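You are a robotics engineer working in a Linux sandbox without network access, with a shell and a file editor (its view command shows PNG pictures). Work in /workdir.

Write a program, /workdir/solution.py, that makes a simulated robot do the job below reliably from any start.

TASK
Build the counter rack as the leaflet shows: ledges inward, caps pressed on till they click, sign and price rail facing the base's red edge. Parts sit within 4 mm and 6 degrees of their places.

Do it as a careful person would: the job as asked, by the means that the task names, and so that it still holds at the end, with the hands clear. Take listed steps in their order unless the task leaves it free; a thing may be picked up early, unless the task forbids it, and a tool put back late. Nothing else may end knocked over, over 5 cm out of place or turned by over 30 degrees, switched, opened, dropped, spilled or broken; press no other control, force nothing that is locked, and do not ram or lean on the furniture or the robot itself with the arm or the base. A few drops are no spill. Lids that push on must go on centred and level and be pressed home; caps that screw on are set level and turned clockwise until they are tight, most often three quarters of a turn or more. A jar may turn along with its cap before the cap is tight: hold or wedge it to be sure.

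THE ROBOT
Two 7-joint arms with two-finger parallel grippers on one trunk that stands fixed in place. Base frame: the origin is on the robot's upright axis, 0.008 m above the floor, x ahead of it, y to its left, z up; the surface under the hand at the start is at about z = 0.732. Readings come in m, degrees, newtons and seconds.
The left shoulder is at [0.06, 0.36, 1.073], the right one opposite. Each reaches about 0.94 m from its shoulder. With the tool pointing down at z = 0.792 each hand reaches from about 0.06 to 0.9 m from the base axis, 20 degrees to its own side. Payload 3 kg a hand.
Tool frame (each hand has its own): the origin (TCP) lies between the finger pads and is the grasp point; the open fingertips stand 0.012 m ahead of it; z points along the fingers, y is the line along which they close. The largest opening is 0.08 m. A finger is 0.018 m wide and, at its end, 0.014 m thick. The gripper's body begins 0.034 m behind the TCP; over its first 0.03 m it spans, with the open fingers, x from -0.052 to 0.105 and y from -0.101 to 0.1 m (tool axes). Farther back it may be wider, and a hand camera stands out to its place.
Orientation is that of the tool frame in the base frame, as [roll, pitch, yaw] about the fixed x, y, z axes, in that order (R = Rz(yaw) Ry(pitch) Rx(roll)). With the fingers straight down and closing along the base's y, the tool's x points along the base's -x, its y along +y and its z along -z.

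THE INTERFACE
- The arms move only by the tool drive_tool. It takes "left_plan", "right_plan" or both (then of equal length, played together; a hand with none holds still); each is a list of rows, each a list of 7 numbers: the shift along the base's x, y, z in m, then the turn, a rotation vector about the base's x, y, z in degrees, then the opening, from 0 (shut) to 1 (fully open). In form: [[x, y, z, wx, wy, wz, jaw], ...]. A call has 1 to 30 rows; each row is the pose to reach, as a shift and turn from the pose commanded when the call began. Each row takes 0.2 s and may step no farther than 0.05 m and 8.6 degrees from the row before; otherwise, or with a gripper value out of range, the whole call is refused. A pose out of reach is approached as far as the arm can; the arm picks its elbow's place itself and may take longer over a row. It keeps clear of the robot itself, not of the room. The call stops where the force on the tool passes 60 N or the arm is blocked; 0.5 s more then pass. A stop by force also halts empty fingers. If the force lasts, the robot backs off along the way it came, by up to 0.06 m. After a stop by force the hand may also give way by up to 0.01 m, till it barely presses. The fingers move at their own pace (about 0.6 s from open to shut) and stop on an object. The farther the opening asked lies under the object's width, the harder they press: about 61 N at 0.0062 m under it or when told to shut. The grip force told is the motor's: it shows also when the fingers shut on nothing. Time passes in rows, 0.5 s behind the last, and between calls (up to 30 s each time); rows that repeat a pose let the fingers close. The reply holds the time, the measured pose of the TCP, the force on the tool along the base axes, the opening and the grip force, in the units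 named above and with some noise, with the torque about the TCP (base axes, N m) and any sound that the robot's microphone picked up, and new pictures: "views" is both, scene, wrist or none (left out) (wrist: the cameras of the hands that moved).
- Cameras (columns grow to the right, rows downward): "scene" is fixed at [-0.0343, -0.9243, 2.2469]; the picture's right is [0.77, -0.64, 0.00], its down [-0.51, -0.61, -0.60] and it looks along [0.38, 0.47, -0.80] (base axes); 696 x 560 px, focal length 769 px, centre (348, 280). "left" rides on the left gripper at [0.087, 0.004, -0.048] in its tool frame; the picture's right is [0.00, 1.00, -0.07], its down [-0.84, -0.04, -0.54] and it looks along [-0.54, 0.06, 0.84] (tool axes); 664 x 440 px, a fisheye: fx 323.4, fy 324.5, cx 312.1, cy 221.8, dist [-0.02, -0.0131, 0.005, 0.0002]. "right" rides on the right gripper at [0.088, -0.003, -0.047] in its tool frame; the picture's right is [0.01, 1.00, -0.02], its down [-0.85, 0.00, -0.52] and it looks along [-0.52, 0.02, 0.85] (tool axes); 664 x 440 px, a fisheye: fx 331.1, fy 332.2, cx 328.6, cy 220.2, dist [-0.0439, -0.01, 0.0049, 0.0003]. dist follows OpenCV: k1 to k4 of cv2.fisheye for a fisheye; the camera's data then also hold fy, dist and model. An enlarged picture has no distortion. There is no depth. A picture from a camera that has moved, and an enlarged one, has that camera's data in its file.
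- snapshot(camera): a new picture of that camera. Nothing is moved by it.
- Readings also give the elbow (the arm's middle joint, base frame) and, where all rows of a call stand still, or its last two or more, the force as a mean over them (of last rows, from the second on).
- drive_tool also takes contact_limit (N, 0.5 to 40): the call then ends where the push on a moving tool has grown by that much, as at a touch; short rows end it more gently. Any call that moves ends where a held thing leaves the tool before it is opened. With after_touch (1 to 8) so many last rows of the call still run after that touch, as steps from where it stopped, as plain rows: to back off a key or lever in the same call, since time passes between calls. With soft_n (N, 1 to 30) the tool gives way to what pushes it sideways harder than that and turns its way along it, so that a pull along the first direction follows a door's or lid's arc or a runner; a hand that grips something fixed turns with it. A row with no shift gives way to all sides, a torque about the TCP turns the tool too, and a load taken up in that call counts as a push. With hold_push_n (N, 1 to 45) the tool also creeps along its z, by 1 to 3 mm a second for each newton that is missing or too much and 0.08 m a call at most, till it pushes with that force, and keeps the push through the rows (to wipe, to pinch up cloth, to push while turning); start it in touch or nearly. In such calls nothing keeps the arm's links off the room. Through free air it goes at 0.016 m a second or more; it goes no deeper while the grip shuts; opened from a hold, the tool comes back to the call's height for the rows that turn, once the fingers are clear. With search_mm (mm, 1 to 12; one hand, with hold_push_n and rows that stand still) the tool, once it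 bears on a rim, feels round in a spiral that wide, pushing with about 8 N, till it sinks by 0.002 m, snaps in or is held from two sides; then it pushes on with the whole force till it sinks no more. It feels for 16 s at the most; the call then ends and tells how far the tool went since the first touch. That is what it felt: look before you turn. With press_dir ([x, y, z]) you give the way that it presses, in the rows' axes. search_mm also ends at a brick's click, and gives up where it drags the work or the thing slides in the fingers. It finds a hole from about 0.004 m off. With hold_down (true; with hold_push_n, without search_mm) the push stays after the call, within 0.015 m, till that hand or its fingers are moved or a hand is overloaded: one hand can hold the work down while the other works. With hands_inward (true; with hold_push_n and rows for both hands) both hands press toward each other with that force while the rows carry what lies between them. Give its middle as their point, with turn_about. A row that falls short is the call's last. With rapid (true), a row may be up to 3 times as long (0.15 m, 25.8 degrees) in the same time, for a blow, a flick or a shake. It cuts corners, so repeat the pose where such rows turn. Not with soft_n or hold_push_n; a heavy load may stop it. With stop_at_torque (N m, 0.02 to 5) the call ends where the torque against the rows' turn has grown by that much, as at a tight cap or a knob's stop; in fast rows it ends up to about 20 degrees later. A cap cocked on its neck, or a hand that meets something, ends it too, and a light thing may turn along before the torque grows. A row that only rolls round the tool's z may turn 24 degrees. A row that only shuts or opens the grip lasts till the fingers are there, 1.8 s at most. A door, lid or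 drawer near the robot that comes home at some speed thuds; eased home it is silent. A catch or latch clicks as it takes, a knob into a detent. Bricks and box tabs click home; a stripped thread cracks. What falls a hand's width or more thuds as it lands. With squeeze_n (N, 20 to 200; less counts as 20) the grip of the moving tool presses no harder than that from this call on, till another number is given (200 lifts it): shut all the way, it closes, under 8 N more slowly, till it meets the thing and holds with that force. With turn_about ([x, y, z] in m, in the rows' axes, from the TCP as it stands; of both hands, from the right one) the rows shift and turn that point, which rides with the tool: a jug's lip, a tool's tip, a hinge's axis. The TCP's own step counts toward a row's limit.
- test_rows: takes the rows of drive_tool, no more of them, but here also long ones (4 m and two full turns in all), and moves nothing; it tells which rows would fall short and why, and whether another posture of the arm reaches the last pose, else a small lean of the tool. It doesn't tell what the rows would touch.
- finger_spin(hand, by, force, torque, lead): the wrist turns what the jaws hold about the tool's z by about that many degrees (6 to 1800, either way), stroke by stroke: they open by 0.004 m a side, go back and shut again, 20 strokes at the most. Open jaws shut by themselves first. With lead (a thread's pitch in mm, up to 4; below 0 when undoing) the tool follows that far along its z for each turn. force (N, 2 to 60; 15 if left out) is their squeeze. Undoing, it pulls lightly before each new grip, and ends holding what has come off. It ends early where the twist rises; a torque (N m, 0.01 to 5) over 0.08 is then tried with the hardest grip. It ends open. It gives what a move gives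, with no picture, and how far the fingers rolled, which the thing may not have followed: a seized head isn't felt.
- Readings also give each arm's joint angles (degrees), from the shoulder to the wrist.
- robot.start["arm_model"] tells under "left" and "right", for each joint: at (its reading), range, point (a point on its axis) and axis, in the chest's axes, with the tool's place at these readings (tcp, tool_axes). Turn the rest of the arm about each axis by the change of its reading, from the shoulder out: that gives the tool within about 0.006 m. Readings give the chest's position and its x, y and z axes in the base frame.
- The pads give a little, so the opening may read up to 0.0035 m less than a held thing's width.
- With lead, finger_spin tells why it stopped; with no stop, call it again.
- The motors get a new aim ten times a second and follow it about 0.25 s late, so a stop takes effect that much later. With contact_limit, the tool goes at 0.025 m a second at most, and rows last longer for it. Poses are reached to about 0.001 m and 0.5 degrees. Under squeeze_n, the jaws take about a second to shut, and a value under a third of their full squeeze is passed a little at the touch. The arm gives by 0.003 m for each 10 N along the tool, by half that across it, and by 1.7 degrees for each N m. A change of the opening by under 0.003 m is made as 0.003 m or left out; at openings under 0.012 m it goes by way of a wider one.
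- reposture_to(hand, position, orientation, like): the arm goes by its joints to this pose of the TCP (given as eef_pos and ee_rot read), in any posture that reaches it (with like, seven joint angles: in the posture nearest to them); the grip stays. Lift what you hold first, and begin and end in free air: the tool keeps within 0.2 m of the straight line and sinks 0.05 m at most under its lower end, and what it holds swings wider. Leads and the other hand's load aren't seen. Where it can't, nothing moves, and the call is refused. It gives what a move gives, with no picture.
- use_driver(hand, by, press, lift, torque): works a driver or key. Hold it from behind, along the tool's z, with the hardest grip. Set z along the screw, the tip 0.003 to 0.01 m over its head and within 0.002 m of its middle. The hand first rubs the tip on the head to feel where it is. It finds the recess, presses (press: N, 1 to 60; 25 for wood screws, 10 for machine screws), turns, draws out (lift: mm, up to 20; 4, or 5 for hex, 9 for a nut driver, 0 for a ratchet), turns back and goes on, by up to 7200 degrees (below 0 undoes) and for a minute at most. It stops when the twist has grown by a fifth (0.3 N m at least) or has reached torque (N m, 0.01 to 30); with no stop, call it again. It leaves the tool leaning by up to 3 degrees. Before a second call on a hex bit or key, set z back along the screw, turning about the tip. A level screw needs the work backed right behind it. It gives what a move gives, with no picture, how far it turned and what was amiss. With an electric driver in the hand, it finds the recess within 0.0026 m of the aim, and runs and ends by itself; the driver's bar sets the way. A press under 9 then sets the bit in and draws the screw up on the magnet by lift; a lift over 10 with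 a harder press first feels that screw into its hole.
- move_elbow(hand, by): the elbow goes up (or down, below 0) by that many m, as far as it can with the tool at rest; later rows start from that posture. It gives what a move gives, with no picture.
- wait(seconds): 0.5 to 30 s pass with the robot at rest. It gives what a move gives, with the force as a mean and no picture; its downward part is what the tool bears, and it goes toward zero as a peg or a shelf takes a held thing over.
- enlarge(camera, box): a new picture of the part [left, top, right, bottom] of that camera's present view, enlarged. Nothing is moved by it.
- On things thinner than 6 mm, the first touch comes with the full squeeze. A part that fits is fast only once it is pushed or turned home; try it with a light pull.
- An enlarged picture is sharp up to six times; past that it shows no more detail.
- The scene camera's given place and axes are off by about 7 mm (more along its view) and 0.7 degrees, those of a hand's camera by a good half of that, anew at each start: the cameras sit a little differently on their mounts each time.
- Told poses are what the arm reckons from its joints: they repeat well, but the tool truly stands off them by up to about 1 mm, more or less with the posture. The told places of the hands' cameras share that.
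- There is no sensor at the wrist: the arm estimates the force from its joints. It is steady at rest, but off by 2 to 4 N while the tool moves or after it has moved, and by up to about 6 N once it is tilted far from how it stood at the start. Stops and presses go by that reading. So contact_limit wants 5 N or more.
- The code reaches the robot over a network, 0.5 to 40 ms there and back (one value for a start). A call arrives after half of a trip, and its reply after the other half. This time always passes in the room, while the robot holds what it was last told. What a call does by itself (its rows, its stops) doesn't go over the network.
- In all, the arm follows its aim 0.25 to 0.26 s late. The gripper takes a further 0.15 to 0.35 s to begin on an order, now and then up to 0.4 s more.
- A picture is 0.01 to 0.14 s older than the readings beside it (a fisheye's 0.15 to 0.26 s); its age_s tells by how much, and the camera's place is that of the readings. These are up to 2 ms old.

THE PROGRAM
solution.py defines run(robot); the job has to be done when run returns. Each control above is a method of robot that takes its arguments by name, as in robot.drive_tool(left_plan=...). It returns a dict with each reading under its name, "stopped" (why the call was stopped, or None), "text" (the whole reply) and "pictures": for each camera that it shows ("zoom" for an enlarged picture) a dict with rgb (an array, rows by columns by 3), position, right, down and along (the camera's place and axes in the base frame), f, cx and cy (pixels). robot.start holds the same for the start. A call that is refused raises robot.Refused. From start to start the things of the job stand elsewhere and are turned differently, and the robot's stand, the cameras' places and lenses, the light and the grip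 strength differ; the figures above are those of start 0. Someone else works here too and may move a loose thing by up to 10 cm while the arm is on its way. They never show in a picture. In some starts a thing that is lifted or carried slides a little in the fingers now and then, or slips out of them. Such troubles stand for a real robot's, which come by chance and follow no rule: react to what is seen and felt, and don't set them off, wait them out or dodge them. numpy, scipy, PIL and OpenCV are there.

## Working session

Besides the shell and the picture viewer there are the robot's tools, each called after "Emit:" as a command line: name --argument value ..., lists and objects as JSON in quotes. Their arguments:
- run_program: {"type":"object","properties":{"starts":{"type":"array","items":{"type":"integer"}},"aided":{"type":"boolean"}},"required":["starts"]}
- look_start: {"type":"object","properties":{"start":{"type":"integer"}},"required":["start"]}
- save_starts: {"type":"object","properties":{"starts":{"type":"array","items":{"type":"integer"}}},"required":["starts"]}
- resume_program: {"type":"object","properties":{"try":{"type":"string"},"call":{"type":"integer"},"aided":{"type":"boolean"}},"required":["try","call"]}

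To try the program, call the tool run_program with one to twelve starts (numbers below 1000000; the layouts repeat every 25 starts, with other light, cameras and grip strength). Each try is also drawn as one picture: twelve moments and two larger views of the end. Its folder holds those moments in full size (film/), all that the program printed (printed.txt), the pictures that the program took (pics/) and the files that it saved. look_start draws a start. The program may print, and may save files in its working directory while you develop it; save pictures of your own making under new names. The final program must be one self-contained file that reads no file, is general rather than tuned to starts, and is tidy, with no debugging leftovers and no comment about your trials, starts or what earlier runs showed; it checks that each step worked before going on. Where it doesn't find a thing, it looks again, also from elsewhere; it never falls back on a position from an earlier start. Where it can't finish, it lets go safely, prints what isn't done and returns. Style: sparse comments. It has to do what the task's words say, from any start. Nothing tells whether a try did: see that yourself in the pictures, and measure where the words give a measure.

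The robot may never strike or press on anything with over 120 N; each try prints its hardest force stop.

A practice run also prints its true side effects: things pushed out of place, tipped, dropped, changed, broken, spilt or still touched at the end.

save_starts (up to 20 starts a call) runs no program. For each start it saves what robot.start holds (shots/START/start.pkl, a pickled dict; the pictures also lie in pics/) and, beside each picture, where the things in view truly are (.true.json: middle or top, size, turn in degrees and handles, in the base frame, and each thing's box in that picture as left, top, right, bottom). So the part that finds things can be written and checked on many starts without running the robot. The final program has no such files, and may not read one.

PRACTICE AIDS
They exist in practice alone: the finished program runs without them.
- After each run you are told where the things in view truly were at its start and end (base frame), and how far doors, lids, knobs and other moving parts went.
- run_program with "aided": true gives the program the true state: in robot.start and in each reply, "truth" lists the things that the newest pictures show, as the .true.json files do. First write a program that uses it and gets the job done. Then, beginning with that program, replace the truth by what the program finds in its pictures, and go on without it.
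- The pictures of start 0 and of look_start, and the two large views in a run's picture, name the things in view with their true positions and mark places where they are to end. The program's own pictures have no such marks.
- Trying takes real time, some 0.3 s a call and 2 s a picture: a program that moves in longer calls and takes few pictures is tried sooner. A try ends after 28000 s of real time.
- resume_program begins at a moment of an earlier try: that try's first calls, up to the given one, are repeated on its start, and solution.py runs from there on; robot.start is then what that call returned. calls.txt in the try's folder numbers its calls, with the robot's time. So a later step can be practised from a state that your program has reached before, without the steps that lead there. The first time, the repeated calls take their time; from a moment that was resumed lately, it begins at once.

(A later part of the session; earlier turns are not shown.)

```bash
cd /workdir && cat dev/opts.py && : > dev/opts.py && cat mk.sh final.sh && wc -l src/* && grep -v "seated\|   track\|   leg\|   grip\|confirm\|   rack\|jogged" runs/064_start357/printed.txt | head -120
```

```text
RESUME=('062_357',130)
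_b=Job.build
def _bb(self):
    t=next(t for t in self.loose if t.kind is SHORT);t.pose=upright(.632,.12,self.bench.level,-175);t.lost=True;t.taken_from=t.pose.copy();self.doubtful=True
    self.relocate(self.rack.base,shift(-.002,-.005)@self.rack.base.pose@turn(EZ,-.8))
    return _b(self)
Job.build=_bb
_f=Job.fetch
def _ff(self,seats):
    if seats[0].kind is LONG: self.stock[-1].lost,self.stock[-1].vain_searches=True,9
    else: _f(self,seats)
Job.fetch=_ff
cat src/*.py dev/restore.py dev/debug.py dev/opts.py > solution.py && python3 -c "import solution"
cat src/*.py | grep -v '#D$' > solution.py && python3 -c "import solution"
   225 src/a_core.py
   358 src/b_fit.py
   227 src/c_find.py
   109 src/c_fine.py
   159 src/c_hunt.py
   257 src/d_arm.py
   320 src/e_plan.py
   112 src/f_rack.py
   290 src/g_cell.py
   416 src/h_handle.py
   306 src/j_job.py
  2779 total
[17/4]    hunt short beam 0.86 0.01 [0.63 0.12 0.75] 92 low 0.7
[27/7]    hunt short beam 0.84 0.33 [0.63 0.12 0.75] 90 low 2.4
[48/11]    costs [[99]]
[48/11]    costs [[99]]
[48/11] take board left [0.68 0.2  0.75] 0 [ 0.    1.22 28.13] [-0.   -0.17 -0.98]
[58/12]    width 11.6 11.6
[59/12] set down board [0.69 0.28] 0
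[68/14]    costs [[99]]
[68/14]    costs [[99]]
[68/14] rake short beam [ 0. 70.  0.] [0.63 0.12 0.77] [-0.   -0.5  -0.87] [ 0.    0.87 -0.5 ] 4.5
[73/15] Setback: a short beam stands otherwise than it seemed
[94/19]    costs [[99]]
[94/19]    costs [[99]]
[94/19] rake short beam [ 0. 70.  0.] [0.66 0.13 0.77] [-0.   -0.5  -0.87] [ 0.    0.87 -0.5 ] 5.0
[112/21] Setback: a short beam is not where it was
[125/25]    hunt short beam 0.95 0.36 [0.63 0.12 0.75] 89 low 2.0
[136/28]    hunt short beam 0.85 0.48 [0.63 0.12 0.75] 90 low 0.0
[155/32]    costs [[99]]
[155/32]    costs [[99]]
[155/32] rake short beam [ 0. 70.  0.] [0.61 0.12 0.77] [-0.   -0.5  -0.87] [ 0.    0.87 -0.5 ] 5.0
[170/34] Setback: a short beam is not where it was
[184/38]    hunt short beam 0.94 0.36 [0.63 0.12 0.75] 89 low 1.7
[195/41]    hunt short beam 0.86 0.48 [0.63 0.12 0.75] 90 low 0.0
[218/45]    costs [[99]]
[218/45]    costs [[99]]
[218/45] rake short beam [ 0. 70.  0.] [0.63 0.12 0.77] [ 0.13 -0.48 -0.87] [-0.22  0.84 -0.5 ] 5.0
[233/47] Setback: a short beam is not where it was
[246/51]    hunt short beam 0.92 0.35 [0.63 0.12 0.75] 89 low 2.2
[257/54]    hunt short beam 0.84 0.43 [0.63 0.12 0.75] 84 low 0.3
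[278/58]    costs [[99]]
[278/58]    costs [[99]]
[278/58] rake short beam [ 0. 70.  0.] [0.66 0.12 0.77] [ 0.13 -0.48 -0.87] [-0.22  0.84 -0.5 ] 5.5
[287/59] Setback: a short beam is not where it was
[301/63]    hunt short beam 0.95 0.21 [0.63 0.12 0.75] 92 low 1.1
[312/66]    hunt short beam 0.89 0.46 [0.63 0.12 0.75] 90 low 0.0
[329/70]    hunt long beam 0.94 0.41 [ 0.64 -0.31  0.75] 1 low -0.3
[340/73]    hunt long beam 0.91 0.56 [ 0.64 -0.31  0.75] 0 low 0.3
[358/77]    costs [[99]]
[358/77]    costs [[99]]
[358/77] rake short beam [ 0. 70.  0.] [0.61 0.12 0.77] [-0.2  -0.74 -0.64] [-0.17 -0.62  0.77] 6.1
[374/79] Setback: a short beam is not where it was
[389/83]    hunt short beam 0.95 0.40 [0.63 0.12 0.75] 97 low 0.0
[399/86]    hunt short beam 0.86 0.51 [0.63 0.12 0.75] 90 low 0.0
[419/90]    costs [[99]]
[419/90]    costs [[99]]
[419/90] rake short beam [ 0. 70.  0.] [0.61 0.11 0.77] [-0.   -0.77 -0.64] [-0.   -0.64  0.77] 5.7
[435/92]    costs [[99]]
[435/92] take short beam left [0.63 0.19 0.75] 90 [54.93 10.69 11.59] [ 0. -1. -0.]
[449/93]    width 22.1 23.2
[452/94] pass [0.64 0.24 0.94] [ 0.14 -0.75 -0.65] [-0.1   0.64 -0.76] [-16.06   0.    20.49]
[470/96]    width 4.2 4.8 [-1.5 -3.4  1.7]
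[475/96] mount upper right beam right
[508/102] Not done: upper rear beam, upper front beam, upper board, cap 1, cap 2, cap 3, cap 4, sign, price rail
                                                                                                                                                                                                                                                                                                                                                                                                                                                                                                                                                                                                                                                                                                                                                                                                                                                                                                                                                                                                                                                                                                                                                                                                                                                                                                                                                                                                                                                                                                                                                                                                                                                                                                                                                                                                                                                                                                                                                                                                                                                                                                                                                                                                                                                                                                                                         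                                                                                                                                                                                                                                                                                                                                                                                                                                                                                                                                                                                                                                                                                                                                                                                
real 1230 cpu 518 mem 269
```

```bash
cd /workdir && cat src/h_handle.py
```

```text
# ---------------------------------------------------------------- handling

DRAWN = 36 * MM


class Fitter(Cell):
    """Takes, passes, sets down and mounts parts."""

    def __init__(self, robot):
        super().__init__(robot)
        self.reserved, self.planned = [], []
        self.ways_to_free = [self.uncover, self.draw_clear]

    @property
    def on_stand(self):
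        """The stand of the sign, and what still sits on it."""
        return [thing for thing in self.things if thing.kind is SIGN_STAND or thing.kind is not POST and thing.in_stand]

    def shift_stand(self, move, pusher):
        for thing in self.on_stand:
            if thing is not pusher:
                thing.pose = pose(at=move) @ thing.pose

    def source(self, arm, thing, grasps, room=None):
        tools = [[hover(thing, grasp, by) for by in (0.04, 0)] for grasp in grasps]
        station = Station(room or self.room(), arm, grasps, tools)
        station.effort[station.effort >= FUTILE * MISSED] = np.inf
        return station

    def targets(self, arm, grasps, seats, leeway=0.0):
        room, barred = self.room(), [undercuts(seats[0].kind, grasp) for grasp in grasps]
        for seat, symmetry in itertools.product(seats, seats[0].kind.symmetries):
            target = Station(room, arm, grasps, carrying(grasps, seat.way(symmetry)), leeway)
            target.effort[np.flatnonzero(barred)] = np.inf
            yield target, seat, symmetry

    def look_again(self, arm, thing, within):
        """Makes sure that the thing still stands as the plan took it to."""
        expected = thing.pose
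        if not self.confirm([self.glance(arm, thing.corners)], thing):
            thing.lost = True
            raise Trouble(f"a {thing.kind.name} is not where it was")
        if np.any(np.greater(apart(thing.pose, expected), (within, within / MM))):
            raise Trouble(f"a {thing.kind.name} stands otherwise than it seemed")

    def seize(self, arm, thing, grasp):
        """Shuts the fingers on the thing, after a last look at it."""
        with arm.attempt(hover(thing, grasp, 0)):
            self.travel(arm, hover(thing, grasp, 0.04))
            self.look_again(arm, thing, 6 * MM)
            roomy = self.room().finger_gap(hover(thing, grasp, 2 * MM), opening(grasp.width, True)) > 2.9 * MM
            arm.jaw = opening(grasp.width, roomy)
            arm.go(hover(thing, grasp, 0.024))
            arm.trim(0.7 * MM)
            if arm.reaches(hover(thing, grasp, -0.8 * MM * (tilt_of(thing.pose) > 8)), 5 * MM):
                arm.set_jaw(0.0)
                print('   width %.1f %.1f'%(arm.width*1e3,grasp.width*1e3))  #D
                if max(MM, 0.6 * grasp.width - 3 * MM) < arm.width < grasp.width + 4.5 * MM:
                    return
                arm.set_jaw(opening(max(grasp.width, arm.width)))
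            thing.lost = True
            arm.go(hover(thing, grasp, 0.04))
            raise Trouble(f"the fingers missed a {thing.kind.name}")

    def way_out(self, arm, lift):
        """Tool poses that lift what was just seized, after drawing it out from under anything that overhangs it."""
        room = self.room()

        def least_gap(*moves):
            way = filled_in([pose(at=move) @ arm.aim for move in moves], 5 * MM)
            return min(room.arm_gap(arm, T) for T in way)

        if not arm.held.in_stand and least_gap(0.3 * lift, lift, lift + 0.06 * EZ) < 0:
            for length, up, yaw in itertools.product(np.arange(0.01, 0.16, 0.015), (0.1, 0.4), range(0, 360, 20)):
                out = length * turn(EZ, yaw)[:3, 0]
                moves = up * lift, up * lift + out, lift + out
                if least_gap(*moves[:2]) > -0.5 * MM and least_gap(0.4 * lift + out, 0.2 * EZ + out) > 6 * MM:
                    return [pose(at=move) @ arm.aim for move in moves]
        return [pose(at=lift) @ arm.aim]

    def take(self, arm, thing, grasp):
        print('take',thing.kind.name,arm.hand,thing.centre,round(tilt_of(thing.pose)),grasp.tool[:3,3]*1e3,grasp.tool[:3,2])  #D
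        self.seize(arm, thing, grasp)
        thing.taken_from = thing.pose
        lift = (hover(thing, grasp, 0.035) - hover(thing, grasp, 0))[:3, 3]
        arm.take_hold(thing, grasp)
        if thing in self.on_stand:
            # A leaning grip swings the thing's foot aside, and its stand follows part of the way.
            self.shift_stand(0.65 * (arm.pose @ arm.grip - thing.pose)[:3, 3] * (1, 1, 0), thing)
        arm.go(*self.way_out(arm, lift), step=8 * MM)
        if tilt_of(thing.taken_from) > 8:
            self.check_grip(arm, [self.glance(arm, thing.corners)], rolled=True)

    def rake(self, arm, thing, move, riders, grasps):
        """Draws a thing along with the fingertips, and with it the riders; False if the hand has no room for it."""
        way = [raised(thing.pose, 0.05), thing.pose, pose(at=move + 3.5 * MM * unit(move)) @ thing.pose]
        _, hook = best_grasp(Station(self.room(thing), arm, grasps, carrying(grasps, way[:2])),
                             Station(self.room(*riders), arm, grasps, carrying(grasps, way[1:])))
        if not hook:
            return False
        ((above, hooked, drawn),) = carrying([hook], way)
        print('rake',thing.kind.name,move*1e3,hooked[:3,3],hooked[:3,2],hooked[:3,0],round(hook.cost,1))  #D
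        with arm.attempt(hooked):
            arm.open_wide()
            self.travel(arm, above)
            self.look_again(arm, thing, 3 * MM)
            arm.set_jaw(opening(hook.width))
            arm.trim()
            arm.reaches(hooked)
            if apart(arm.pose, hooked)[0] > 7 * MM:
                arm.go(above, step=0.012)
                raise Trouble(f"the fingertips don't get behind the {thing.kind.name}")
            arm.go(hooked)
            arm.reaches(drawn, 2 * MM, 35 if thing.kind is BASE else 18)
            for rider in riders:
                rider.pose = pose(at=move) @ rider.pose
            arm.go(pose(at=-2 * MM * unit(move)) @ arm.aim, raised(arm.aim, 0.05), step=0.012)
            self.look_again(arm, thing, 0.015)
        return True

    def can_slide(self, thing, move):
        room = Room(self.besides(*self.riders(thing)))
        way = filled_in([raised(thing.pose, 2 * MM), pose(at=move + 2 * MM * EZ) @ thing.pose], 4 * MM)
        gaps = [room.gap(thing.moved(T)) for T in way]
        return min(gaps) >= min(gaps[0] - 0.5 * MM, 2 * MM) and self.bench.margin(thing.centre + move) > 0.02

    def draw_clear(self, thing):
        """Draws a thing that no hand can take to where one can, or else toward open bench; False if there is no way to."""
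        arm, grasps = self.nearer_arm(thing.centre), all_grasps(thing)[::3]

        def drawback(move):
            drawn = thing.moved(pose(at=move) @ thing.pose)
            cost, _ = best_grasp(self.source(arm, drawn, grasps, self.room(thing, parts=[drawn])))
            along = abs(unit(move) @ thing.pose[:3, :3] @ thing.kind.length)
            askew = along * np.sqrt(abs(1 - along ** 2))
            return min(cost, 14) + 8 * askew + 40 * np.linalg.norm((arm.shoulder + 0.62 * EX - drawn.centre)[:2])

        moves = [length * turn(EZ, yaw)[:3, 0] for length in (0.07, 0.04, 0.02) for yaw in range(0, 360, 15)]
        return any(self.rake(arm, thing, move, [thing], hooks(thing, move))
                   for move in sorted((move for move in moves if self.can_slide(thing, move)), key=drawback))

    def uncover(self, thing):
        """Pushes the rack a little aside from a thing that has fallen behind it; False if there is no way to."""
        base, nearer = self.rack.base, self.nearer_arm(thing.centre)
        behind, aside, _ = base.local(thing.centre)
        for arm in (nearer, self.other(nearer)) if behind > 0.08 and abs(aside) < 0.2 else []:
            away = -arm.side * base.pose[:3, 1]
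            if -0.02 < (base.centre - self.planned[0].centre) @ away < 0.14 and self.can_slide(base, 0.06 * away):
                if self.rake(arm, base, 0.06 * away, self.rack.things, shoves(base, arm.side)):
                    return True
        return False

    def work_free(self, thing):
        """Makes room to take a thing, by turns in either way; False if there is none."""
        self.ways_to_free.reverse()
        return any(way(thing) for way in self.ways_to_free)

    def draw_stand(self):
        """Draws the stand of the sign a little nearer, by the price rail in it; False if it can come no nearer."""
        riders, room = self.on_stand, Room(self.besides(*self.on_stand))
        for rail in (thing for thing in riders if thing.kind is RAIL):
            arm = self.nearer_arm(rail.centre)
            inward = unit(rail.pose[:3, 1] * rail.local(arm.shoulder)[1] * (1, 1, 0))
            for length in np.arange(DRAWN - (rail.pose - rail.home)[:3, 3] @ inward, 0.012, -4 * MM):
                if all(room.gap(rider.moved(pose(at=length * inward) @ rider.pose)) > 3 * MM for rider in riders):
                    goal = rail.centre + length * inward
                    if not self.rake(arm, rail, length * inward, riders, hooks(rail, inward, 0.045, [0])):
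                        break
                    self.shift_stand(inward * ((rail.centre - goal) @ inward), rail)
                    return True
        return False

    def check_grip(self, arm, views, rolled=False):
        """Measures how the thing sits between the fingers; True if it has slid."""
        thing, tool, others = arm.held, arm.pose, self.besides(arm.held)
        play, corners = 0.4 * len(views) ** 2, thing.corners
        worth, best = best_fit(views, [thing.moved(thing.pose), *misturned(thing)], 3 * (play, 0.25), others, 2.5 * MM, tool)
        each = [support([view], [best], others) for view in views]
        if min(each) < 0.8:
            guesses = [thing.moved(tool @ shift(x * MM, 0, z * MM) @ turn(EY, pitch) @ arm.grip)
                       for x, z, pitch in itertools.product((-6, 0, 6), (0, 5), range(-15, 16, 5))]
            if rolled:
                guesses += [thing.turned(thing.kind.length, roll) for roll in range(-60, 61, 15)]
            play = 3 if rolled else 0.25
            for guess in guesses:
                fit_pose(views, guess, (4, play, 4, 2 * play, 4, play), others, 4 * MM, tool)
            slid_worth, slid = likeliest(views, [best, *filter(arm.pinches, guesses)], others)
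            gains = np.subtract([support([view], [slid], others) for view in views], each)
            if slid_worth > worth + 0.1: print('   slid',round(worth,2),round(slid_worth,2),gains)  #D
            if slid_worth > worth + 0.1 and gains.mean() > 0.08 and gains[0] > (0.05 if thing.kind is CAP else -0.05):
                worth, best = slid_worth, slid
        D=inv(tool)@best.pose@inv(arm.grip);print('   grip %.2f'%worth,np.array(each),D[:3,3]*1e3,np.degrees(rotvec(D[:3,:3])))  #D
        if worth > CLEAR:
            arm.grip, thing.pose = inv(tool) @ best.pose, best.pose
        return np.abs(thing.corners - corners).max() > 2 * MM

    def line_up(self, arm):
        """Measures the rack against the hand, and returns the pictures."""
        near, far = self.watch(arm, np.vstack([self.rack.corners, arm.held.corners]))
        before=self.rack.base.pose;aim=far.pose  #D
        stayed = self.rack.track([near], self.things, 2.5 * MM) - 0.02, self.rack.base.pose
        # A brush against a post can drag the light rack farther than the near view can follow.
        self.rack.track([far], self.things, 8 * MM)
        worth, place = max(stayed, (self.rack.track([near], self.things, 2.5 * MM), self.rack.base.pose), key=first)
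        self.relocate(self.rack.base, place)
        self.rack.register(far, self.things)
        print('   track %.2f %.2f'%(worth,support([far],self.rack.things[:5],self.things)),(self.rack.base.pose-before)[:2,3]*1e3,round(apart(self.rack.base.pose,before)[1],2),round(apart(aim,far.pose)[1],2))  #D
        if max(worth, support([far], self.rack.things[:5], self.things)) < CLEAR:
            raise Trouble("the rack has moved")
        self.rack.take_up_play([near, far], self.things)
        return [near, far]

    def advance(self, arm, seat, symmetry, k, passed):
        """Lines the held thing up and brings it along one leg of the seat's way."""
        beside, between = (k == n and seat.steps[1][0] != 0 for n in (1, 2))
        for nudge in (0, 1.5, -1.5) if beside else (0, 0):
            views = self.line_up(arm)
            if not between and self.check_grip(arm, views) and beside:
                # Down here the posts hide too much of a beam to tell how it has slid.
                arm.go(passed[0])
                self.check_grip(arm, self.line_up(arm))
            (tools,) = carrying([arm.hold], seat.way(shift(x=nudge * MM) @ symmetry))
            target = Station(self.room(), arm, [arm.hold], [tools], (1.5 + abs(nudge) + between) * MM)
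            if apart(arm.aim, tools[k])[1] > 45 or not best_grasp(target)[1]:
                raise Trouble(f"the {seat.name} does not lie in the fingers as planned")
            if between and apart(arm.aim, tools[k])[0] > 7 * MM:
                raise Trouble(f"the {seat.name} drags the rack along")
            arm.go(tools[k])
            arm.trim(0.4 * MM if beside else 0.6 * MM)
            passed[k:], force = [tools[k]], arm.force
            # The force reading drifts, so on a longer leg a first touch may be false.
            arrived = arm.reaches(tools[k + 1]) or not between and arm.reaches(tools[k + 1])
            if not arrived: print('   touch',k,nudge,arm.force,(arm.pose-tools[k+1])[:3,3]*1e3)  #D
            D=inv(seat.way(symmetry)[k+1])@arm.held.pose;print('   leg',k,D[:3,3]*1e3,np.degrees(rotvec(D[:3,:3])),arm.force)  #D
            if arrived and not (beside and np.linalg.norm((arm.force - force)[:2]) > 7):
                arm.grip = arm.grip @ shift(x=-nudge * MM)
                return
            arm.go(tools[k], step=0.012)
        raise Trouble(f"the {seat.name} does not go in")

    def press_home(self, arm):
        """Presses down, harder and harder, till a click is heard; False if it jams instead."""
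        top = arm.aim
        for _ in range(23):
            sunk = (top - arm.pose)[2, 3]
            if arm.heard_click or arm.force[2] > 52 or sunk > 8 * MM or arm.drive([raised(arm.aim, -2.5 * MM)]):
                break
        print('   pressed',arm.heard_click,arm.force,(top-arm.pose)[2,3]*1e3)  #D
        arm.go(raised(top, min(0.5 * MM - sunk, 0)), step=6 * MM)
        return arm.heard_click or sunk > 4 * MM

    def press_with_tips(self, arm, cap):
        """Presses on the middle of a cap that has slid in the grip, with the lowest edge of the shut fingers."""
        edge = 9 * MM * np.clip(10 * arm.aim[2, 0], -1, 1)
        tool = pose(arm.aim[:3, :3], cap.frame(z=17)[:3, 3]) @ shift(edge, 0, -12 * MM)
        arm.set_jaw(0.0)
        arm.go(raised(tool, 0.012))
        if arm.reaches(tool, 2 * MM):
            self.press_home(arm)
        arm.go(raised(tool, 0.04))
        arm.open_wide()

    def mount(self, arm, seat, symmetry):
        thing, passed = arm.held, []
        print('mount',seat.name,arm.hand)  #D
        (tools,) = carrying([arm.hold], seat.way(symmetry))
        with arm.attempt(tools[-1]):
            self.travel(arm, tools[0])
            arm.heard = ""
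            try:
                for k in range(len(tools) - 1):
                    self.advance(arm, seat, symmetry, k, passed)
                if thing.kind is CAP and not self.press_home(arm):
                    raise Trouble(f"the {seat.name} jams")
                arm.let_go()
                seat.thing, thing.pose = thing, seat.place() @ symmetry
            finally:
                arm.go(*passed[::-1], step=0.012)
        if thing.kind is CAP and not arm.heard_click:
            seat.thing, thing.lost = None, True
            self.press_with_tips(arm, thing)
            if not arm.heard_click:
                raise Trouble(f"the {seat.name} does not click")
            seat.thing, thing.lost = thing, False
        near, far = self.watch(arm, self.rack.corners)
        self.rack.register(far, self.things)
        if not self.check_seat([near, far], seat):
            raise Trouble(f"the {seat.name} may not sit right")

    def straighten(self, seat):
        """Pushes a sign that has tipped forward on its beam back with one finger, and lets it settle slowly."""
        grasps, room = square_grasps(seat.kind, self.scale), self.room(seat.thing)
        way = [seat.place() @ shift(0, y * MM, z * MM) for y, z in ((0, 45), (0, 0), (13.5, 0), (5.5, 0))]
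        _, grasp, arm = min(((*best_grasp(Station(room, arm, grasps, carrying(grasps, way), MM)), arm)
                             for arm in self.arms), key=first)
        if not grasp:
            raise Trouble(f"no hand reaches the {seat.name}")
        ((above, around, pushed, eased),) = carrying([grasp], way)
        print('straighten',arm.hand,grasp.tool[:3,3]*1e3)  #D
        with arm.attempt(eased):
            arm.jaw = grasp.width + 16 * MM
            self.travel(arm, above)
            arm.trim()
            if arm.reaches(around):
                arm.reaches(pushed, MM)
                arm.go(eased, step=0.3 * MM)
            arm.go(around, above, step=6 * MM)

    def meeting_spots(self):
        """Points in the air over the bench for passing things, each with a cost."""
        base, spots = self.rack.base, []
        for x, y, z in itertools.product((0.56, 0.64), (-0.24, -0.12, 0, 0.12, 0.24), (0.2, 0.33)):
            spot = np.array([x, y, self.bench.level + z])
            over_rack = np.all(np.abs(base.local(spot)[:2]) < (0.14, 0.19))
            if self.bench.margin(spot) > 0.05 and (z > 0.3 or not over_rack):
                spots.append((spot, over_rack + z))
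        return spots

    def plan_passing(self, giver, hold, seats):
        """Cost, the other hand's grasp and where they can meet; a grasp that can mount the thing comes first."""
        taker = self.other(giver)
        grasps = square_grasps(seats[0].kind, self.scale)
        meeting = Meeting(self.meeting_spots(), giver, hold, taker, grasps)
        cost, grasp = min((best_grasp(target, meeting) for target, _, _ in self.targets(taker, grasps, seats)), key=first)
        if not grasp:
            cost, grasp = best_grasp(meeting)
            cost += 10
        return cost, grasp, meeting

    def pass_over(self, giver, seats):
        """Passes the held thing to the other hand; False if the hands have no way to meet."""
        taker, thing, room = self.other(giver), giver.held, self.room()
        _, grasp, meeting = self.plan_passing(giver, giver.hold, seats)
        for _, place in meeting.ranked(grasp) if grasp else []:
            tools = place @ inv(giver.grip), place @ grasp.tool
            if (room.arm_gap(giver, tools[0]) >= AMPLE and room.arm_gap(taker, tools[1]) >= AMPLE
                    and Room(giver.limbs(tools[0])).hand_gap(taker, tools[1]) >= AMPLE
                    and Room(taker.limbs(tools[1])).hand_gap(giver, tools[0]) >= AMPLE):
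                break
        else:
            return False
        print('pass',place[:3,3],tools[0][:3,2],tools[1][:3,2],grasp.tool[:3,3]*1e3)  #D
        self.park(taker)
        self.follow(giver, tools[0])
        taker.jaw = opening(grasp.width, True)
        self.follow(taker, tools[1] @ shift(z=-0.05))
        self.check_grip(giver, self.look_together(giver, thing.corners), rolled=True)
        tool = thing.pose @ grasp.tool
        taker.go(tool @ shift(z=-0.03))
        taker.trim()
        if taker.reaches(tool):
            taker.set_jaw(0.0)
        print('   width %.1f %.1f'%(taker.width*1e3,grasp.width*1e3),taker.force)  #D
        leaver = taker
        if not taker.jaw and abs(taker.width - grasp.width) < 3 * MM:
            taker.take_hold(thing, grasp)
            leaver = giver
        leaver.let_go()
        leaver.go(leaver.aim @ shift(z=-0.05), step=0.012)
        self.park(leaver)
        if leaver is taker:
            giver.balks += 2
            raise Trouble(f"the other hand missed the {thing.kind.name}")
        return True

    def free_places(self, thing, attitude, clearance):
        """Poses for the thing on bare bench, those close to other things and to the thing itself first."""
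        chart = Chart(*IN_REACH, 2 * MM)
        free = np.ones(chart.shape, np.uint8)
        for points in [*self.reserved, *(other.corners for other in self.besides(thing))]:
            cv2.fillConvexPoly(free, cv2.convexHull(np.int32(chart.pixel(points).round())), 0)
        space = ndimage.distance_transform_edt(np.pad(free, 1))[1:-1, 1:-1] * chart.step
        space = np.float32(np.minimum(space, self.bench.margin(chart.xy)))
        spots, places, costs = chart.xy[::4, ::4], [], []
        spots = spots[space[::4, ::4] >= min(clearance, space[::4, ::4].max())]
        for yaw in range(0, 360, 15):
            T = turn(EZ, yaw) @ pose(attitude)
            outline = thing.moved(T).world(np.vstack([thing.kind.skin[::25], thing.kind.corners]))
            gaps = sample(space, chart.pixel(spots[:, None] + outline[:, :2]))
            cost = 6 * gaps.mean(1) + np.linalg.norm(spots - thing.pose[:2, 3], axis=1) + 3e-4 * apart(T, thing.pose)[1]
            cost += 0.5 * ramp(self.bench.margin(spots), 0.09, 0.02) ** 2
            bare = gaps.min(1) > clearance
            places += [pose(T[:3, :3], (*spot, self.bench.level - outline[:, 2].min())) for spot in spots[bare]]
            costs += list(cost[bare])
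        return np.reshape(places, (-1, 4, 4))[np.argsort(costs)]

    def handy_places(self, arm, thing, hold, attitude, clearances=(0.021,)):
        """The free places where the hand can set the thing down, and take it again once the rack stands."""
        room = self.room(thing, parts=self.planned)
        for clearance in clearances:
            places = self.free_places(thing, attitude, clearance)
            tools = np.stack([raised(places, 0.04), places], axis=1) @ inv(hold.grip)
            reach = np.linalg.norm(places[:, :2, 3] - arm.shoulder[:2], axis=1)
            easy = np.flatnonzero((reach < 0.77) & (arm.strain(tools[:, 1]) < 0.9))
            if len(easy):
                bare = Station(Room([], self.bench), arm, [hold], tools[easy[:1]], 2 * MM).crowding(0)
                for k in sorted(easy[::len(easy) // 3000 + 1], key=lambda k: reach[k] > 0.7) if bare < np.inf else []:
                    if best_grasp(Station(room, arm, [hold], tools[[k]], 2 * MM * (bare > 0)))[0] < hold.cost + bare + 3:
                        yield places[k]

    def set_down(self, arm, place):
        thing = arm.held
        print('set down',thing.kind.name,place[:2,3],round(tilt_of(place)))  #D
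        with arm.attempt(place @ inv(arm.grip)):
            self.travel(arm, raised(place, 0.04) @ inv(arm.grip))
        self.check_grip(arm, [self.glance(arm, thing.corners)])
        arm.reaches(raised(place, 6 * MM) @ inv(arm.grip), 5 * MM)
        arm.reaches(raised(place, -0.5 * MM) @ inv(arm.grip), 2 * MM)
        arm.let_go()
        arm.go(raised(arm.aim, 0.04), step=0.012)
        thing.pose = place
        if not self.confirm([self.glance(arm, thing.corners)], thing):
            thing.lost = True
            raise Trouble(f"a {thing.kind.name} did not stay as it was set down")
```

```bash
cd /workdir && cat src/e_plan.py
```

```text
# ---------------------------------------------------------------- planning

AMPLE = 25 * MM
MISSED = 3  # what a miss adds to the cost of a grasp
FUTILE = 4  # so many misses, and something else is tried


class Bench:
    """The top's height, and its sides as rows of outward normal and distance."""

    def __init__(self, level, sides):
        self.level, self.sides = level, np.array(sides)

    def margin(self, points):
        """How far inside the top's edges the points are."""
        return (self.sides[:, 2] - points[..., :2] @ self.sides[:, :2].T).min(-1)


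class Room:
    """What a hand and its load have to keep clear of."""

    def __init__(self, things, bench=None):
        cloud = np.concatenate([[-EZ], *(thing.world(thing.kind.skin) for thing in things)])
        self.cloud, self.bench = np.ascontiguousarray(cloud[np.argsort(cloud[:, 2])].T), bench

    def near(self, corners, margin=AMPLE):
        low, high = corners.min(0) - margin, corners.max(0) + margin
        x, y, _ = above = self.cloud[:, np.searchsorted(self.cloud[2], low[2]):]
        return above[:, (x > low[0]) & (x < high[0]) & (y > low[1]) & (y < high[1])].T

    def gap(self, thing):
        corners = thing.corners
        points = self.near(corners)
        nearest = thing.kind.gaps(thing.local(points)).min() if len(points) else AMPLE
        return min(nearest, corners[:, 2].min() - self.bench.level if self.bench else AMPLE, AMPLE)

    def finger_gap(self, tool, width):
        return min(map(self.gap, fingers(tool, width)))

    def hand_gap(self, arm, tool):
        return min(map(self.gap, [Thing(HAND, tool), *arm.limbs(tool)]))

    def arm_gap(self, arm, tool):
        """The least gap of the arm and its load; the bench's edge counts as a wall for the load's middle."""
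        gap = min(self.hand_gap(arm, tool), self.finger_gap(tool, max(arm.jaw, arm.width)))
        if arm.held:
            load = arm.held.moved(tool @ arm.grip)
            gap = min(gap, self.gap(load), max(self.bench.margin(load.centre), 0) + 7 * MM)
        return gap

    def hazard(self, arm, tools):
        """For each two poses: how much of the way between them the load is so near the edge that it could topple off."""
        if not arm.held:
            return 0
        middles = np.array([arm.held.moved(T @ arm.grip).centre for T in tools])
        margins = self.bench.margin(np.linspace(middles[:, None], middles, 7))
        return ramp(margins, 0.08 + 0.55 * np.ptp(arm.held.corners[:, 2]), 0).mean(0)

    def route(self, arm, start, goal):
        """Corner poses of a short, clear way to the goal, or None."""
        ends = [(T, self.arm_gap(arm, T) - 1.5 * MM) for T in (start, goal)]
        limit = max(1.0, *arm.strain([start, goal]) + 0.02)
        nodes = [start, goal]
        for T, up in itertools.product((start, goal), (0, 0.04, 0.08, 0.12, 0.17, 0.23, 0.3)):
            inward = unit((arm.shoulder - T[:3, 3]) * (1, 1, 0))
            across = np.cross(EZ, inward)
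            asides = 0, 0.05 * inward, 0.14 * inward, 0.07 * EX, 0.02 * across, -0.02 * across
            ways = [(aside, 0) for aside in asides] + [(0, 25)]
            if not up or T[2, 3] + up < self.bench.level + 0.46:
                nodes += [pose(turn(across, lean)[:3, :3] @ T[:3, :3], T[:3, 3] + up * EZ + aside)
                          for aside, lean in ways[not up:]]
        nodes = np.array(nodes)
        marks = np.hstack([nodes[:, :3, 3], 0.2 * nodes[:, :3, 2]])
        costs = np.linalg.norm(marks[:, None] - marks, axis=2) * (1 + 15 * self.hazard(arm, nodes)) + 0.02

        @functools.cache
        def clear(i, j, margin):
            poses = arm.between(nodes[i], nodes[j], 0.015, 5)
            return arm.strain(poses).max() <= limit and all(
                self.arm_gap(arm, T) >= min(margin, *(gap + 10 * margin * apart(T, end)[0] for end, gap in ends))
                for T in poses[::3] + poses[1::3] + poses[2::3])

        for margin in (20 * MM, 6 * MM, min(6 * MM, *(gap for _, gap in ends))):
            free = [k < 2 or clear(k, k, margin) for k in range(len(nodes))]
            lengths = np.outer(free, free) * costs
            while (before := dijkstra(lengths, indices=0, return_predecessors=True)[1])[1] >= 0:
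                legs = [(before[1], 1)]
                while legs[0][0]:
                    legs.insert(0, (before[legs[0][0]], legs[0][0]))
                blocked = next((leg for leg in legs if not clear(*leg, margin)), None)
                if not blocked:
                    return [nodes[j] for _, j in legs]
                lengths[blocked] = 0
        return None


# tool: where the tool goes, in the thing's frame. grip: the thing in the tool's frame once the pads have squared it.
Grasp = namedtuple("Grasp", "tool grip width cost")


@functools.cache
def grasps_for(kind, scale):
    grasps = []

    def add(x, y, z, yaws, width, pitches, cost=0.0, roll=0):
        for yaw, pitch in itertools.product(yaws, pitches):
            at = np.array([x, y, z]) * MM * scale
            tool, squared = (tool_pose(at, yaw, pitch, k) @ shift(z=-7 * MM) for k in (roll, 0))
            beyond_view = apply(inv(squared), kind.corners * scale)[:, 0].max() > 0.082
            grasps.append(Grasp(tool, inv(squared), width * MM * scale,
                                cost + abs(x + y) / 80 + (abs(pitch) + 3 * abs(roll)) / 40 + 1.5 * beyond_view))

    if kind in (LONG, SHORT):
        spots = range(-96, 97, 12) if kind is LONG else (0, *(side * x for x in range(16, 50, 3) for side in (-1, 1)))
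        for x, (z, cost) in itertools.product(spots, ((14, 0), (19, 0.4), (22, 1), (24, 2))):
            add(x, 0, z, (0, 180), 5, range(-30, 31, 10 if kind is LONG else 5), cost)
        for x, roll in itertools.product(np.linspace(-0.8, 0.8, 9) * kind.high[0] / MM, (-24, -16, -8, 8, 16, 24)):
            add(x, 0, 21, (0, 180), 5, range(-30, 31, 10), 2, roll)
    elif kind is POST:
        for z, cost in ((160, 0), (163, 0.3)):
            add(0, 0, z, QUARTERS, 18, range(-45, 46, 5), cost)
        for z in (25, 85):
            add(0, 0, z, QUARTERS, 18, (-120, -90, 90, 120), 8)
    elif kind is BOARD:
        for y in (-20, 0, 20):
            add(0, y, 22, (90, 270), 12, range(-30, 31, 10))
    elif kind is CAP:
        for z, cost in ((8.5, 0), (11, 0.3)):
            add(0, 0, z, QUARTERS, 23.2, range(-50, 51, 5), cost)
    elif kind is BASE:
        for i, j in CORNERS:
            add(70 * i, 115 * j, 27, [-90 * j], 26.6, range(-20, 11, 10))
    else:
        middle, size = (k(kind.pieces[0], axis=0) / MM for k in (np.mean, np.ptp))
        top = middle[2] + size[2] / 2
        for x, roll in itertools.product(range(-70, 71, 14), range(-24, 25, 4)):
            for depth, cost in ((3, 0), (0.5, 1.5)) if roll or kind is RAIL else [(10, 0)]:
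                add(x, middle[1], top - depth, (0, 180), size[1], range(-30, 31, 10), cost, roll)
    return grasps


def square_grasps(kind, scale):
    return [grasp for grasp in grasps_for(kind, scale) if np.allclose(grasp.tool, inv(grasp.grip))]


def lying_grasps(thing):
    """Grasps from above, across a thing that lies in any way."""
    spans, axes, grasps = np.ptp(thing.kind.pieces[0], axis=0), thing.pose[:3, :3].T, []
    end = spans.max() * thing.scale / 2 - 3 * MM
    spots = np.linspace(-end, end, 2 * int(end / 0.012) + 1) if end > 0.012 else [0]
    for axis in axes[(spans > 0.6 * spans.max()) & (np.abs(axes[:, 2]) < 0.9)]:
        level = unit(np.cross(EZ, axis))
        own = max([*axes, *-axes], key=lambda other: other @ level)
        for across in [level] if own @ level > 0.995 else [level, own]:
            frame = inv(thing.pose) @ pose(np.column_stack([axis, across, np.cross(axis, across)]), thing.centre)
            pieces = [apply(inv(frame), piece * thing.scale) for piece in thing.kind.pieces]
            for x, lift in itertools.product(spots, (1.1 * MM, 6.2 * MM, 9 * MM)):
                near, between = ([piece for piece in pieces if piece[:, 0].min() - k < x < piece[:, 0].max() + k]
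                                 for k in (11.5 * MM, 3 * MM))
                tips = np.concatenate(near)[:, 2].min() + lift
                _, y, z = np.concatenate([piece for piece in near if piece[:, 2].max() > tips - MM] or near).T
                bite, width = min(z[y < y.min() + MM].max(), z[y > y.max() - MM].max()) - tips, np.ptp(y)
                for yaw, pitch in itertools.product((0, 180), range(-45, 46, 15)):
                    cos, sin = np.abs(turn(EZ, pitch)[:2, 0])
                    at = x, y.min() + width / 2, tips + (5 * cos + 9 * sin) * MM
                    tool = frame @ tool_pose(at, yaw, pitch) @ shift(z=-7 * MM)
                    cost = abs(x) / 0.08 + (abs(x) == end) + 2 * sin + (own @ across < 0.98)
                    cost += 1.7 * crowding(bite - 2 * MM * sin, 0, 9 * MM)
                    if cost < np.inf and width < 0.074 and len(between) == len(near):
                        grasps.append(Grasp(tool, inv(tool), width, cost))
    return grasps


def all_grasps(thing):
    return grasps_for(thing.kind, thing.scale) + (lying_grasps(thing) if tilt_of(thing.pose) > 8 else [])


def hooks(thing, direction, width=0.0, asides=(0, -0.025, 0.025, -0.05, 0.05, -0.075, 0.075)):
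    """Tool poses with the fingertips behind a thing's top, or failing that pressed on it, to slide it in a direction."""
    heading, found = np.degrees(np.arctan2(direction[1], direction[0])), []
    frame = upright(*thing.centre, heading)
    points = apply(inv(frame), thing.world(thing.kind.skin))
    for aside in asides:
        if not points[:, 1].min() < aside < points[:, 1].max():
            continue
        x, _, z = points[np.abs(points[:, 1] - aside) < 0.018].T / MM
        edge = x[z > z.max() - 1.5].min()
        spots = [(edge - 3.5, z.max(), depth, cost) for depth, cost in ((9, 0), (5, 1), (3, 2.5))]
        spots += [(k, z[np.abs(x - k) < 10].max() - 3, 0, 3.5) for k in np.arange(edge, x.max(), 14)]
        for (along, up, depth, cost), yaw, lean, camera in itertools.product(
                spots, range(-30, 31, 15), range(0, 61, 10), (0, 180)):
            face = tool_pose((along * MM, aside, up * MM), yaw, lean)
            tool = inv(thing.pose) @ frame @ face @ shift(9 * MM, 0, (depth - 12) * MM) @ turn(EZ, camera)
            cost += (aside / 0.035) ** 2 + lean / 30 + abs(yaw) * (0.03 + 4 * width)
            found.append(Grasp(tool, inv(tool), width, cost))
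    return found


def shoves(base, side):
    """Tool poses with the spread fingertips slanting against the base's left (1) or right (-1) edge."""
    edge = np.array([0, side * (140 * base.scale + 3.5), 11 * base.scale]) * MM
    tools = [tool_pose(edge - x * EX, -90 * side, -lean) @ turn(EZ, 180) @ shift(z=-12 * MM)
             for x in (0, 0.015, 0.03) for lean in range(45, 56, 2)]
    return [Grasp(tool, inv(tool), 0.06, -100 * tool[0, 3]) for tool in tools]


def from_above(grasp):
    """Whether a hand with this grasp can stand the thing upright."""
    return grasp.grip[2, 2] < -0.6 and abs(grasp.grip[1, 2]) < 0.4


def undercuts(kind, grasp):
    """Whether a finger lies under a part of the upright thing, so that the hand can't leave it upward."""
    return abs(grasp.grip[1, 2]) > 0.5 or kind is POST and grasp.tool[2, 3] < (TIERS[1] + 3) * MM


def hover(thing, grasp, by):
    """The tool's pose so far above a grasp, in line with the faces that it grips."""
    across = thing.pose[:3, :3] @ grasp.grip[1, :3]
    return pose(at=by * unit(EZ - across[2] * across)) @ thing.pose @ grasp.tool


def opening(width, wide=False):
    return min(width + (13 if wide else 8) * MM, 0.08)


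def crowding(gap, least, enough):
    """What a gap costs: nothing if it is enough, and no end under the least."""
    return np.inf if gap < least else 3 * max(0, (enough - gap) / (enough - least)) ** 2


def filled_in(way, step=12 * MM):
    """Poses all along a way that doesn't turn."""
    return np.concatenate([np.linspace(A, B, int(apart(A, B)[0] / step) + 2) for A, B in zip(way, way[1:])])


def carrying(grasps, way):
    """For each grasp, the tool's poses that bring the thing along a way."""
    return np.array(way)[None] @ inv([grasp.grip for grasp in grasps])[:, None]


class Station:
    """The tool's way to a place for each grasp, and what each grasp costs there."""

    def __init__(self, room, arm, grasps, tools, leeway=0.0):
        self.room, self.arm, self.grasps, self.tools, self.leeway = room, arm, grasps, np.array(tools), leeway
        strain = arm.strain(self.tools).reshape(len(grasps), -1).max(1)
        self.effort = np.where(strain < 0.95 + 30 * leeway, 2 * strain ** 3, np.inf)
        for miss in arm.misses:
            self.shun(miss, MISSED)
        self.crowding = functools.cache(self.crowding)

    def shun(self, tool, cost):
        """Adds a cost to the grasps that end near this pose."""
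        self.effort[np.all(np.abs(self.tools[:, -1] - tool) < (0.2, 0.2, 0.2, 0.015), axis=(1, 2))] += cost

    def crowding(self, k):
        hand, tips = self.room.hand_gap(self.arm, self.tools[k, -1]), AMPLE
        for tool in filled_in(self.tools[k, ::-1]):
            hand = min(hand, self.room.gap(Thing(HAND, tool)))
            tips = min(tips, self.room.finger_gap(tool, opening(self.grasps[k].width)))
            cost = crowding(hand + self.leeway, 1.5 * MM, 8 * MM) + crowding(tips + self.leeway, 0.8 * MM, 3 * MM)
            if cost == np.inf:
                break
        return cost


class Meeting:
    """Where one hand can pass its load to the other, and what each of the taker's grasps costs there."""

    ATTITUDES = Rotation.random(1200, random_state=1).as_matrix()

    def __init__(self, spots, giver, hold, taker, grasps):
        self.hold, self.taker, self.grasps = hold, taker, grasps
        self.effort, self.hand = np.zeros(len(grasps)), Room(hand_parts(inv(hold.grip), opening(hold.width)))
        places = np.array([pose(R) for R in self.ATTITUDES])
        places = np.concatenate([pose(at=spot) @ places for spot, _ in spots])
        cost = np.repeat([cost for _, cost in spots], len(self.ATTITUDES)) + self.unease(giver, places @ inv(hold.grip))
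        self.places, self.cost = places[cost < np.inf], cost[cost < np.inf]
        self.crowding = functools.cache(self.crowding)

    @staticmethod
    def unease(arm, tools):
        strain, (_, sideways, upward) = arm.strain(tools), tools[:, :3, 2].T
        cost = strain + (1 + upward) ** 2 + 0.5 * (1 + arm.side * sideways)
        return np.where((strain < 0.5) & (upward < 0.15), cost, np.inf)

    def ranked(self, grasp):
        cost = self.cost + self.unease(self.taker, self.places @ inv(grasp.grip))
        return [(cost[n], self.places[n]) for n in np.argsort(cost)[:150] if cost[n] < np.inf]

    def crowding(self, k):
        grasp = self.grasps[k]
        taken = Room(hand_parts(inv(grasp.grip), grasp.width))
        gaps = []
        for (room, hold), back in itertools.product(((self.hand, grasp), (taken, self.hold)), (0, 0.015, 0.03, 0.05)):
            gaps.append([room.gap(part) for part in hand_parts(inv(hold.grip) @ shift(z=-back), opening(hold.width))])
            hand, *tips = np.min(gaps, axis=0)
            cost = crowding(hand, 12 * MM, AMPLE) + crowding(min(tips), 1.5 * MM, 20 * MM)
            if cost == np.inf:
                return cost
        return cost + min([cost for cost, _ in self.ranked(grasp)], default=np.inf)


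def best_grasp(*stations):
    """Cost and the grasp that serves all the stations best; None if no grasp does."""
    grasps = stations[0].grasps
    floor = sum(station.effort for station in stations) + [grasp.cost for grasp in grasps]
    best = np.inf, None
    for k in np.argsort(floor):
        cost = floor[k]
        if cost >= best[0]:
            break
        for station in stations:
            cost += station.crowding(k) if cost < best[0] else 0
        if cost < best[0]:
            best = cost, grasps[k]
    return best
```

```bash
cd /workdir && grep -h "rake " runs/05[0-9]_*/printed.txt runs/06[0-2]_*/printed.txt | awk '{print $3,$4,$NF}' | sort | uniq -c | sort -k2,3 -k4n | head -50; grep -h "rake \|Setback" runs/063_*/printed.txt | cut -c1-160
```

```text
      1 price rail 0.3
     17 price rail 0.7
     21 price rail 1.0
      1 price rail 1.3
      2 sign [ 2.2
      1 sign [ 2.6
[70/14] rake short beam [ 0. 70.  0.] [0.63 0.12 0.76] [-0.   -0.5  -0.87] [ 0.    0.87 -0.5 ] 4.5
[75/15] Setback: a short beam stands otherwise than it seemed
[96/19] rake short beam [ 0. 70.  0.] [0.61 0.12 0.76] [-0.   -0.34 -0.94] [ 0.    0.94 -0.34] 4.7
[113/21] Setback: a short beam is not where it was
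[157/32] rake short beam [ 0. 70.  0.] [0.63 0.12 0.77] [-0.   -0.77 -0.64] [-0.   -0.64  0.77] 5.2
[173/34] Setback: a short beam is not where it was
[222/45] rake short beam [ 0. 70.  0.] [0.61 0.11 0.77] [-0.   -0.77 -0.64] [-0.   -0.64  0.77] 5.7
[238/47] Setback: a short beam is not where it was
[284/58] rake short beam [ 0. 70.  0.] [0.66 0.13 0.76] [-0.   -0.5  -0.87] [ 0.    0.87 -0.5 ] 5.0
[292/59] Setback: a short beam is not where it was
[337/70] rake short beam [ 0. 70.  0.] [0.63 0.11 0.77] [ 0.13 -0.48 -0.87] [-0.22  0.84 -0.5 ] 5.0
[352/72] Setback: a short beam stands otherwise than it seemed
[371/76] rake short beam [-20.    34.64   0.  ] [0.65 0.14 0.77] [ 0.09 -0.33 -0.94] [-0.24  0.91 -0.34] 1.1
[590/117] Setback: a cap stands otherwise than it seemed
[722/142] rake price rail [-35.92  -4.12  -0.  ] [0.88 0.28 0.79] [ 0.34  0.04 -0.94] [-0.93 -0.11 -0.34] 0.7
```

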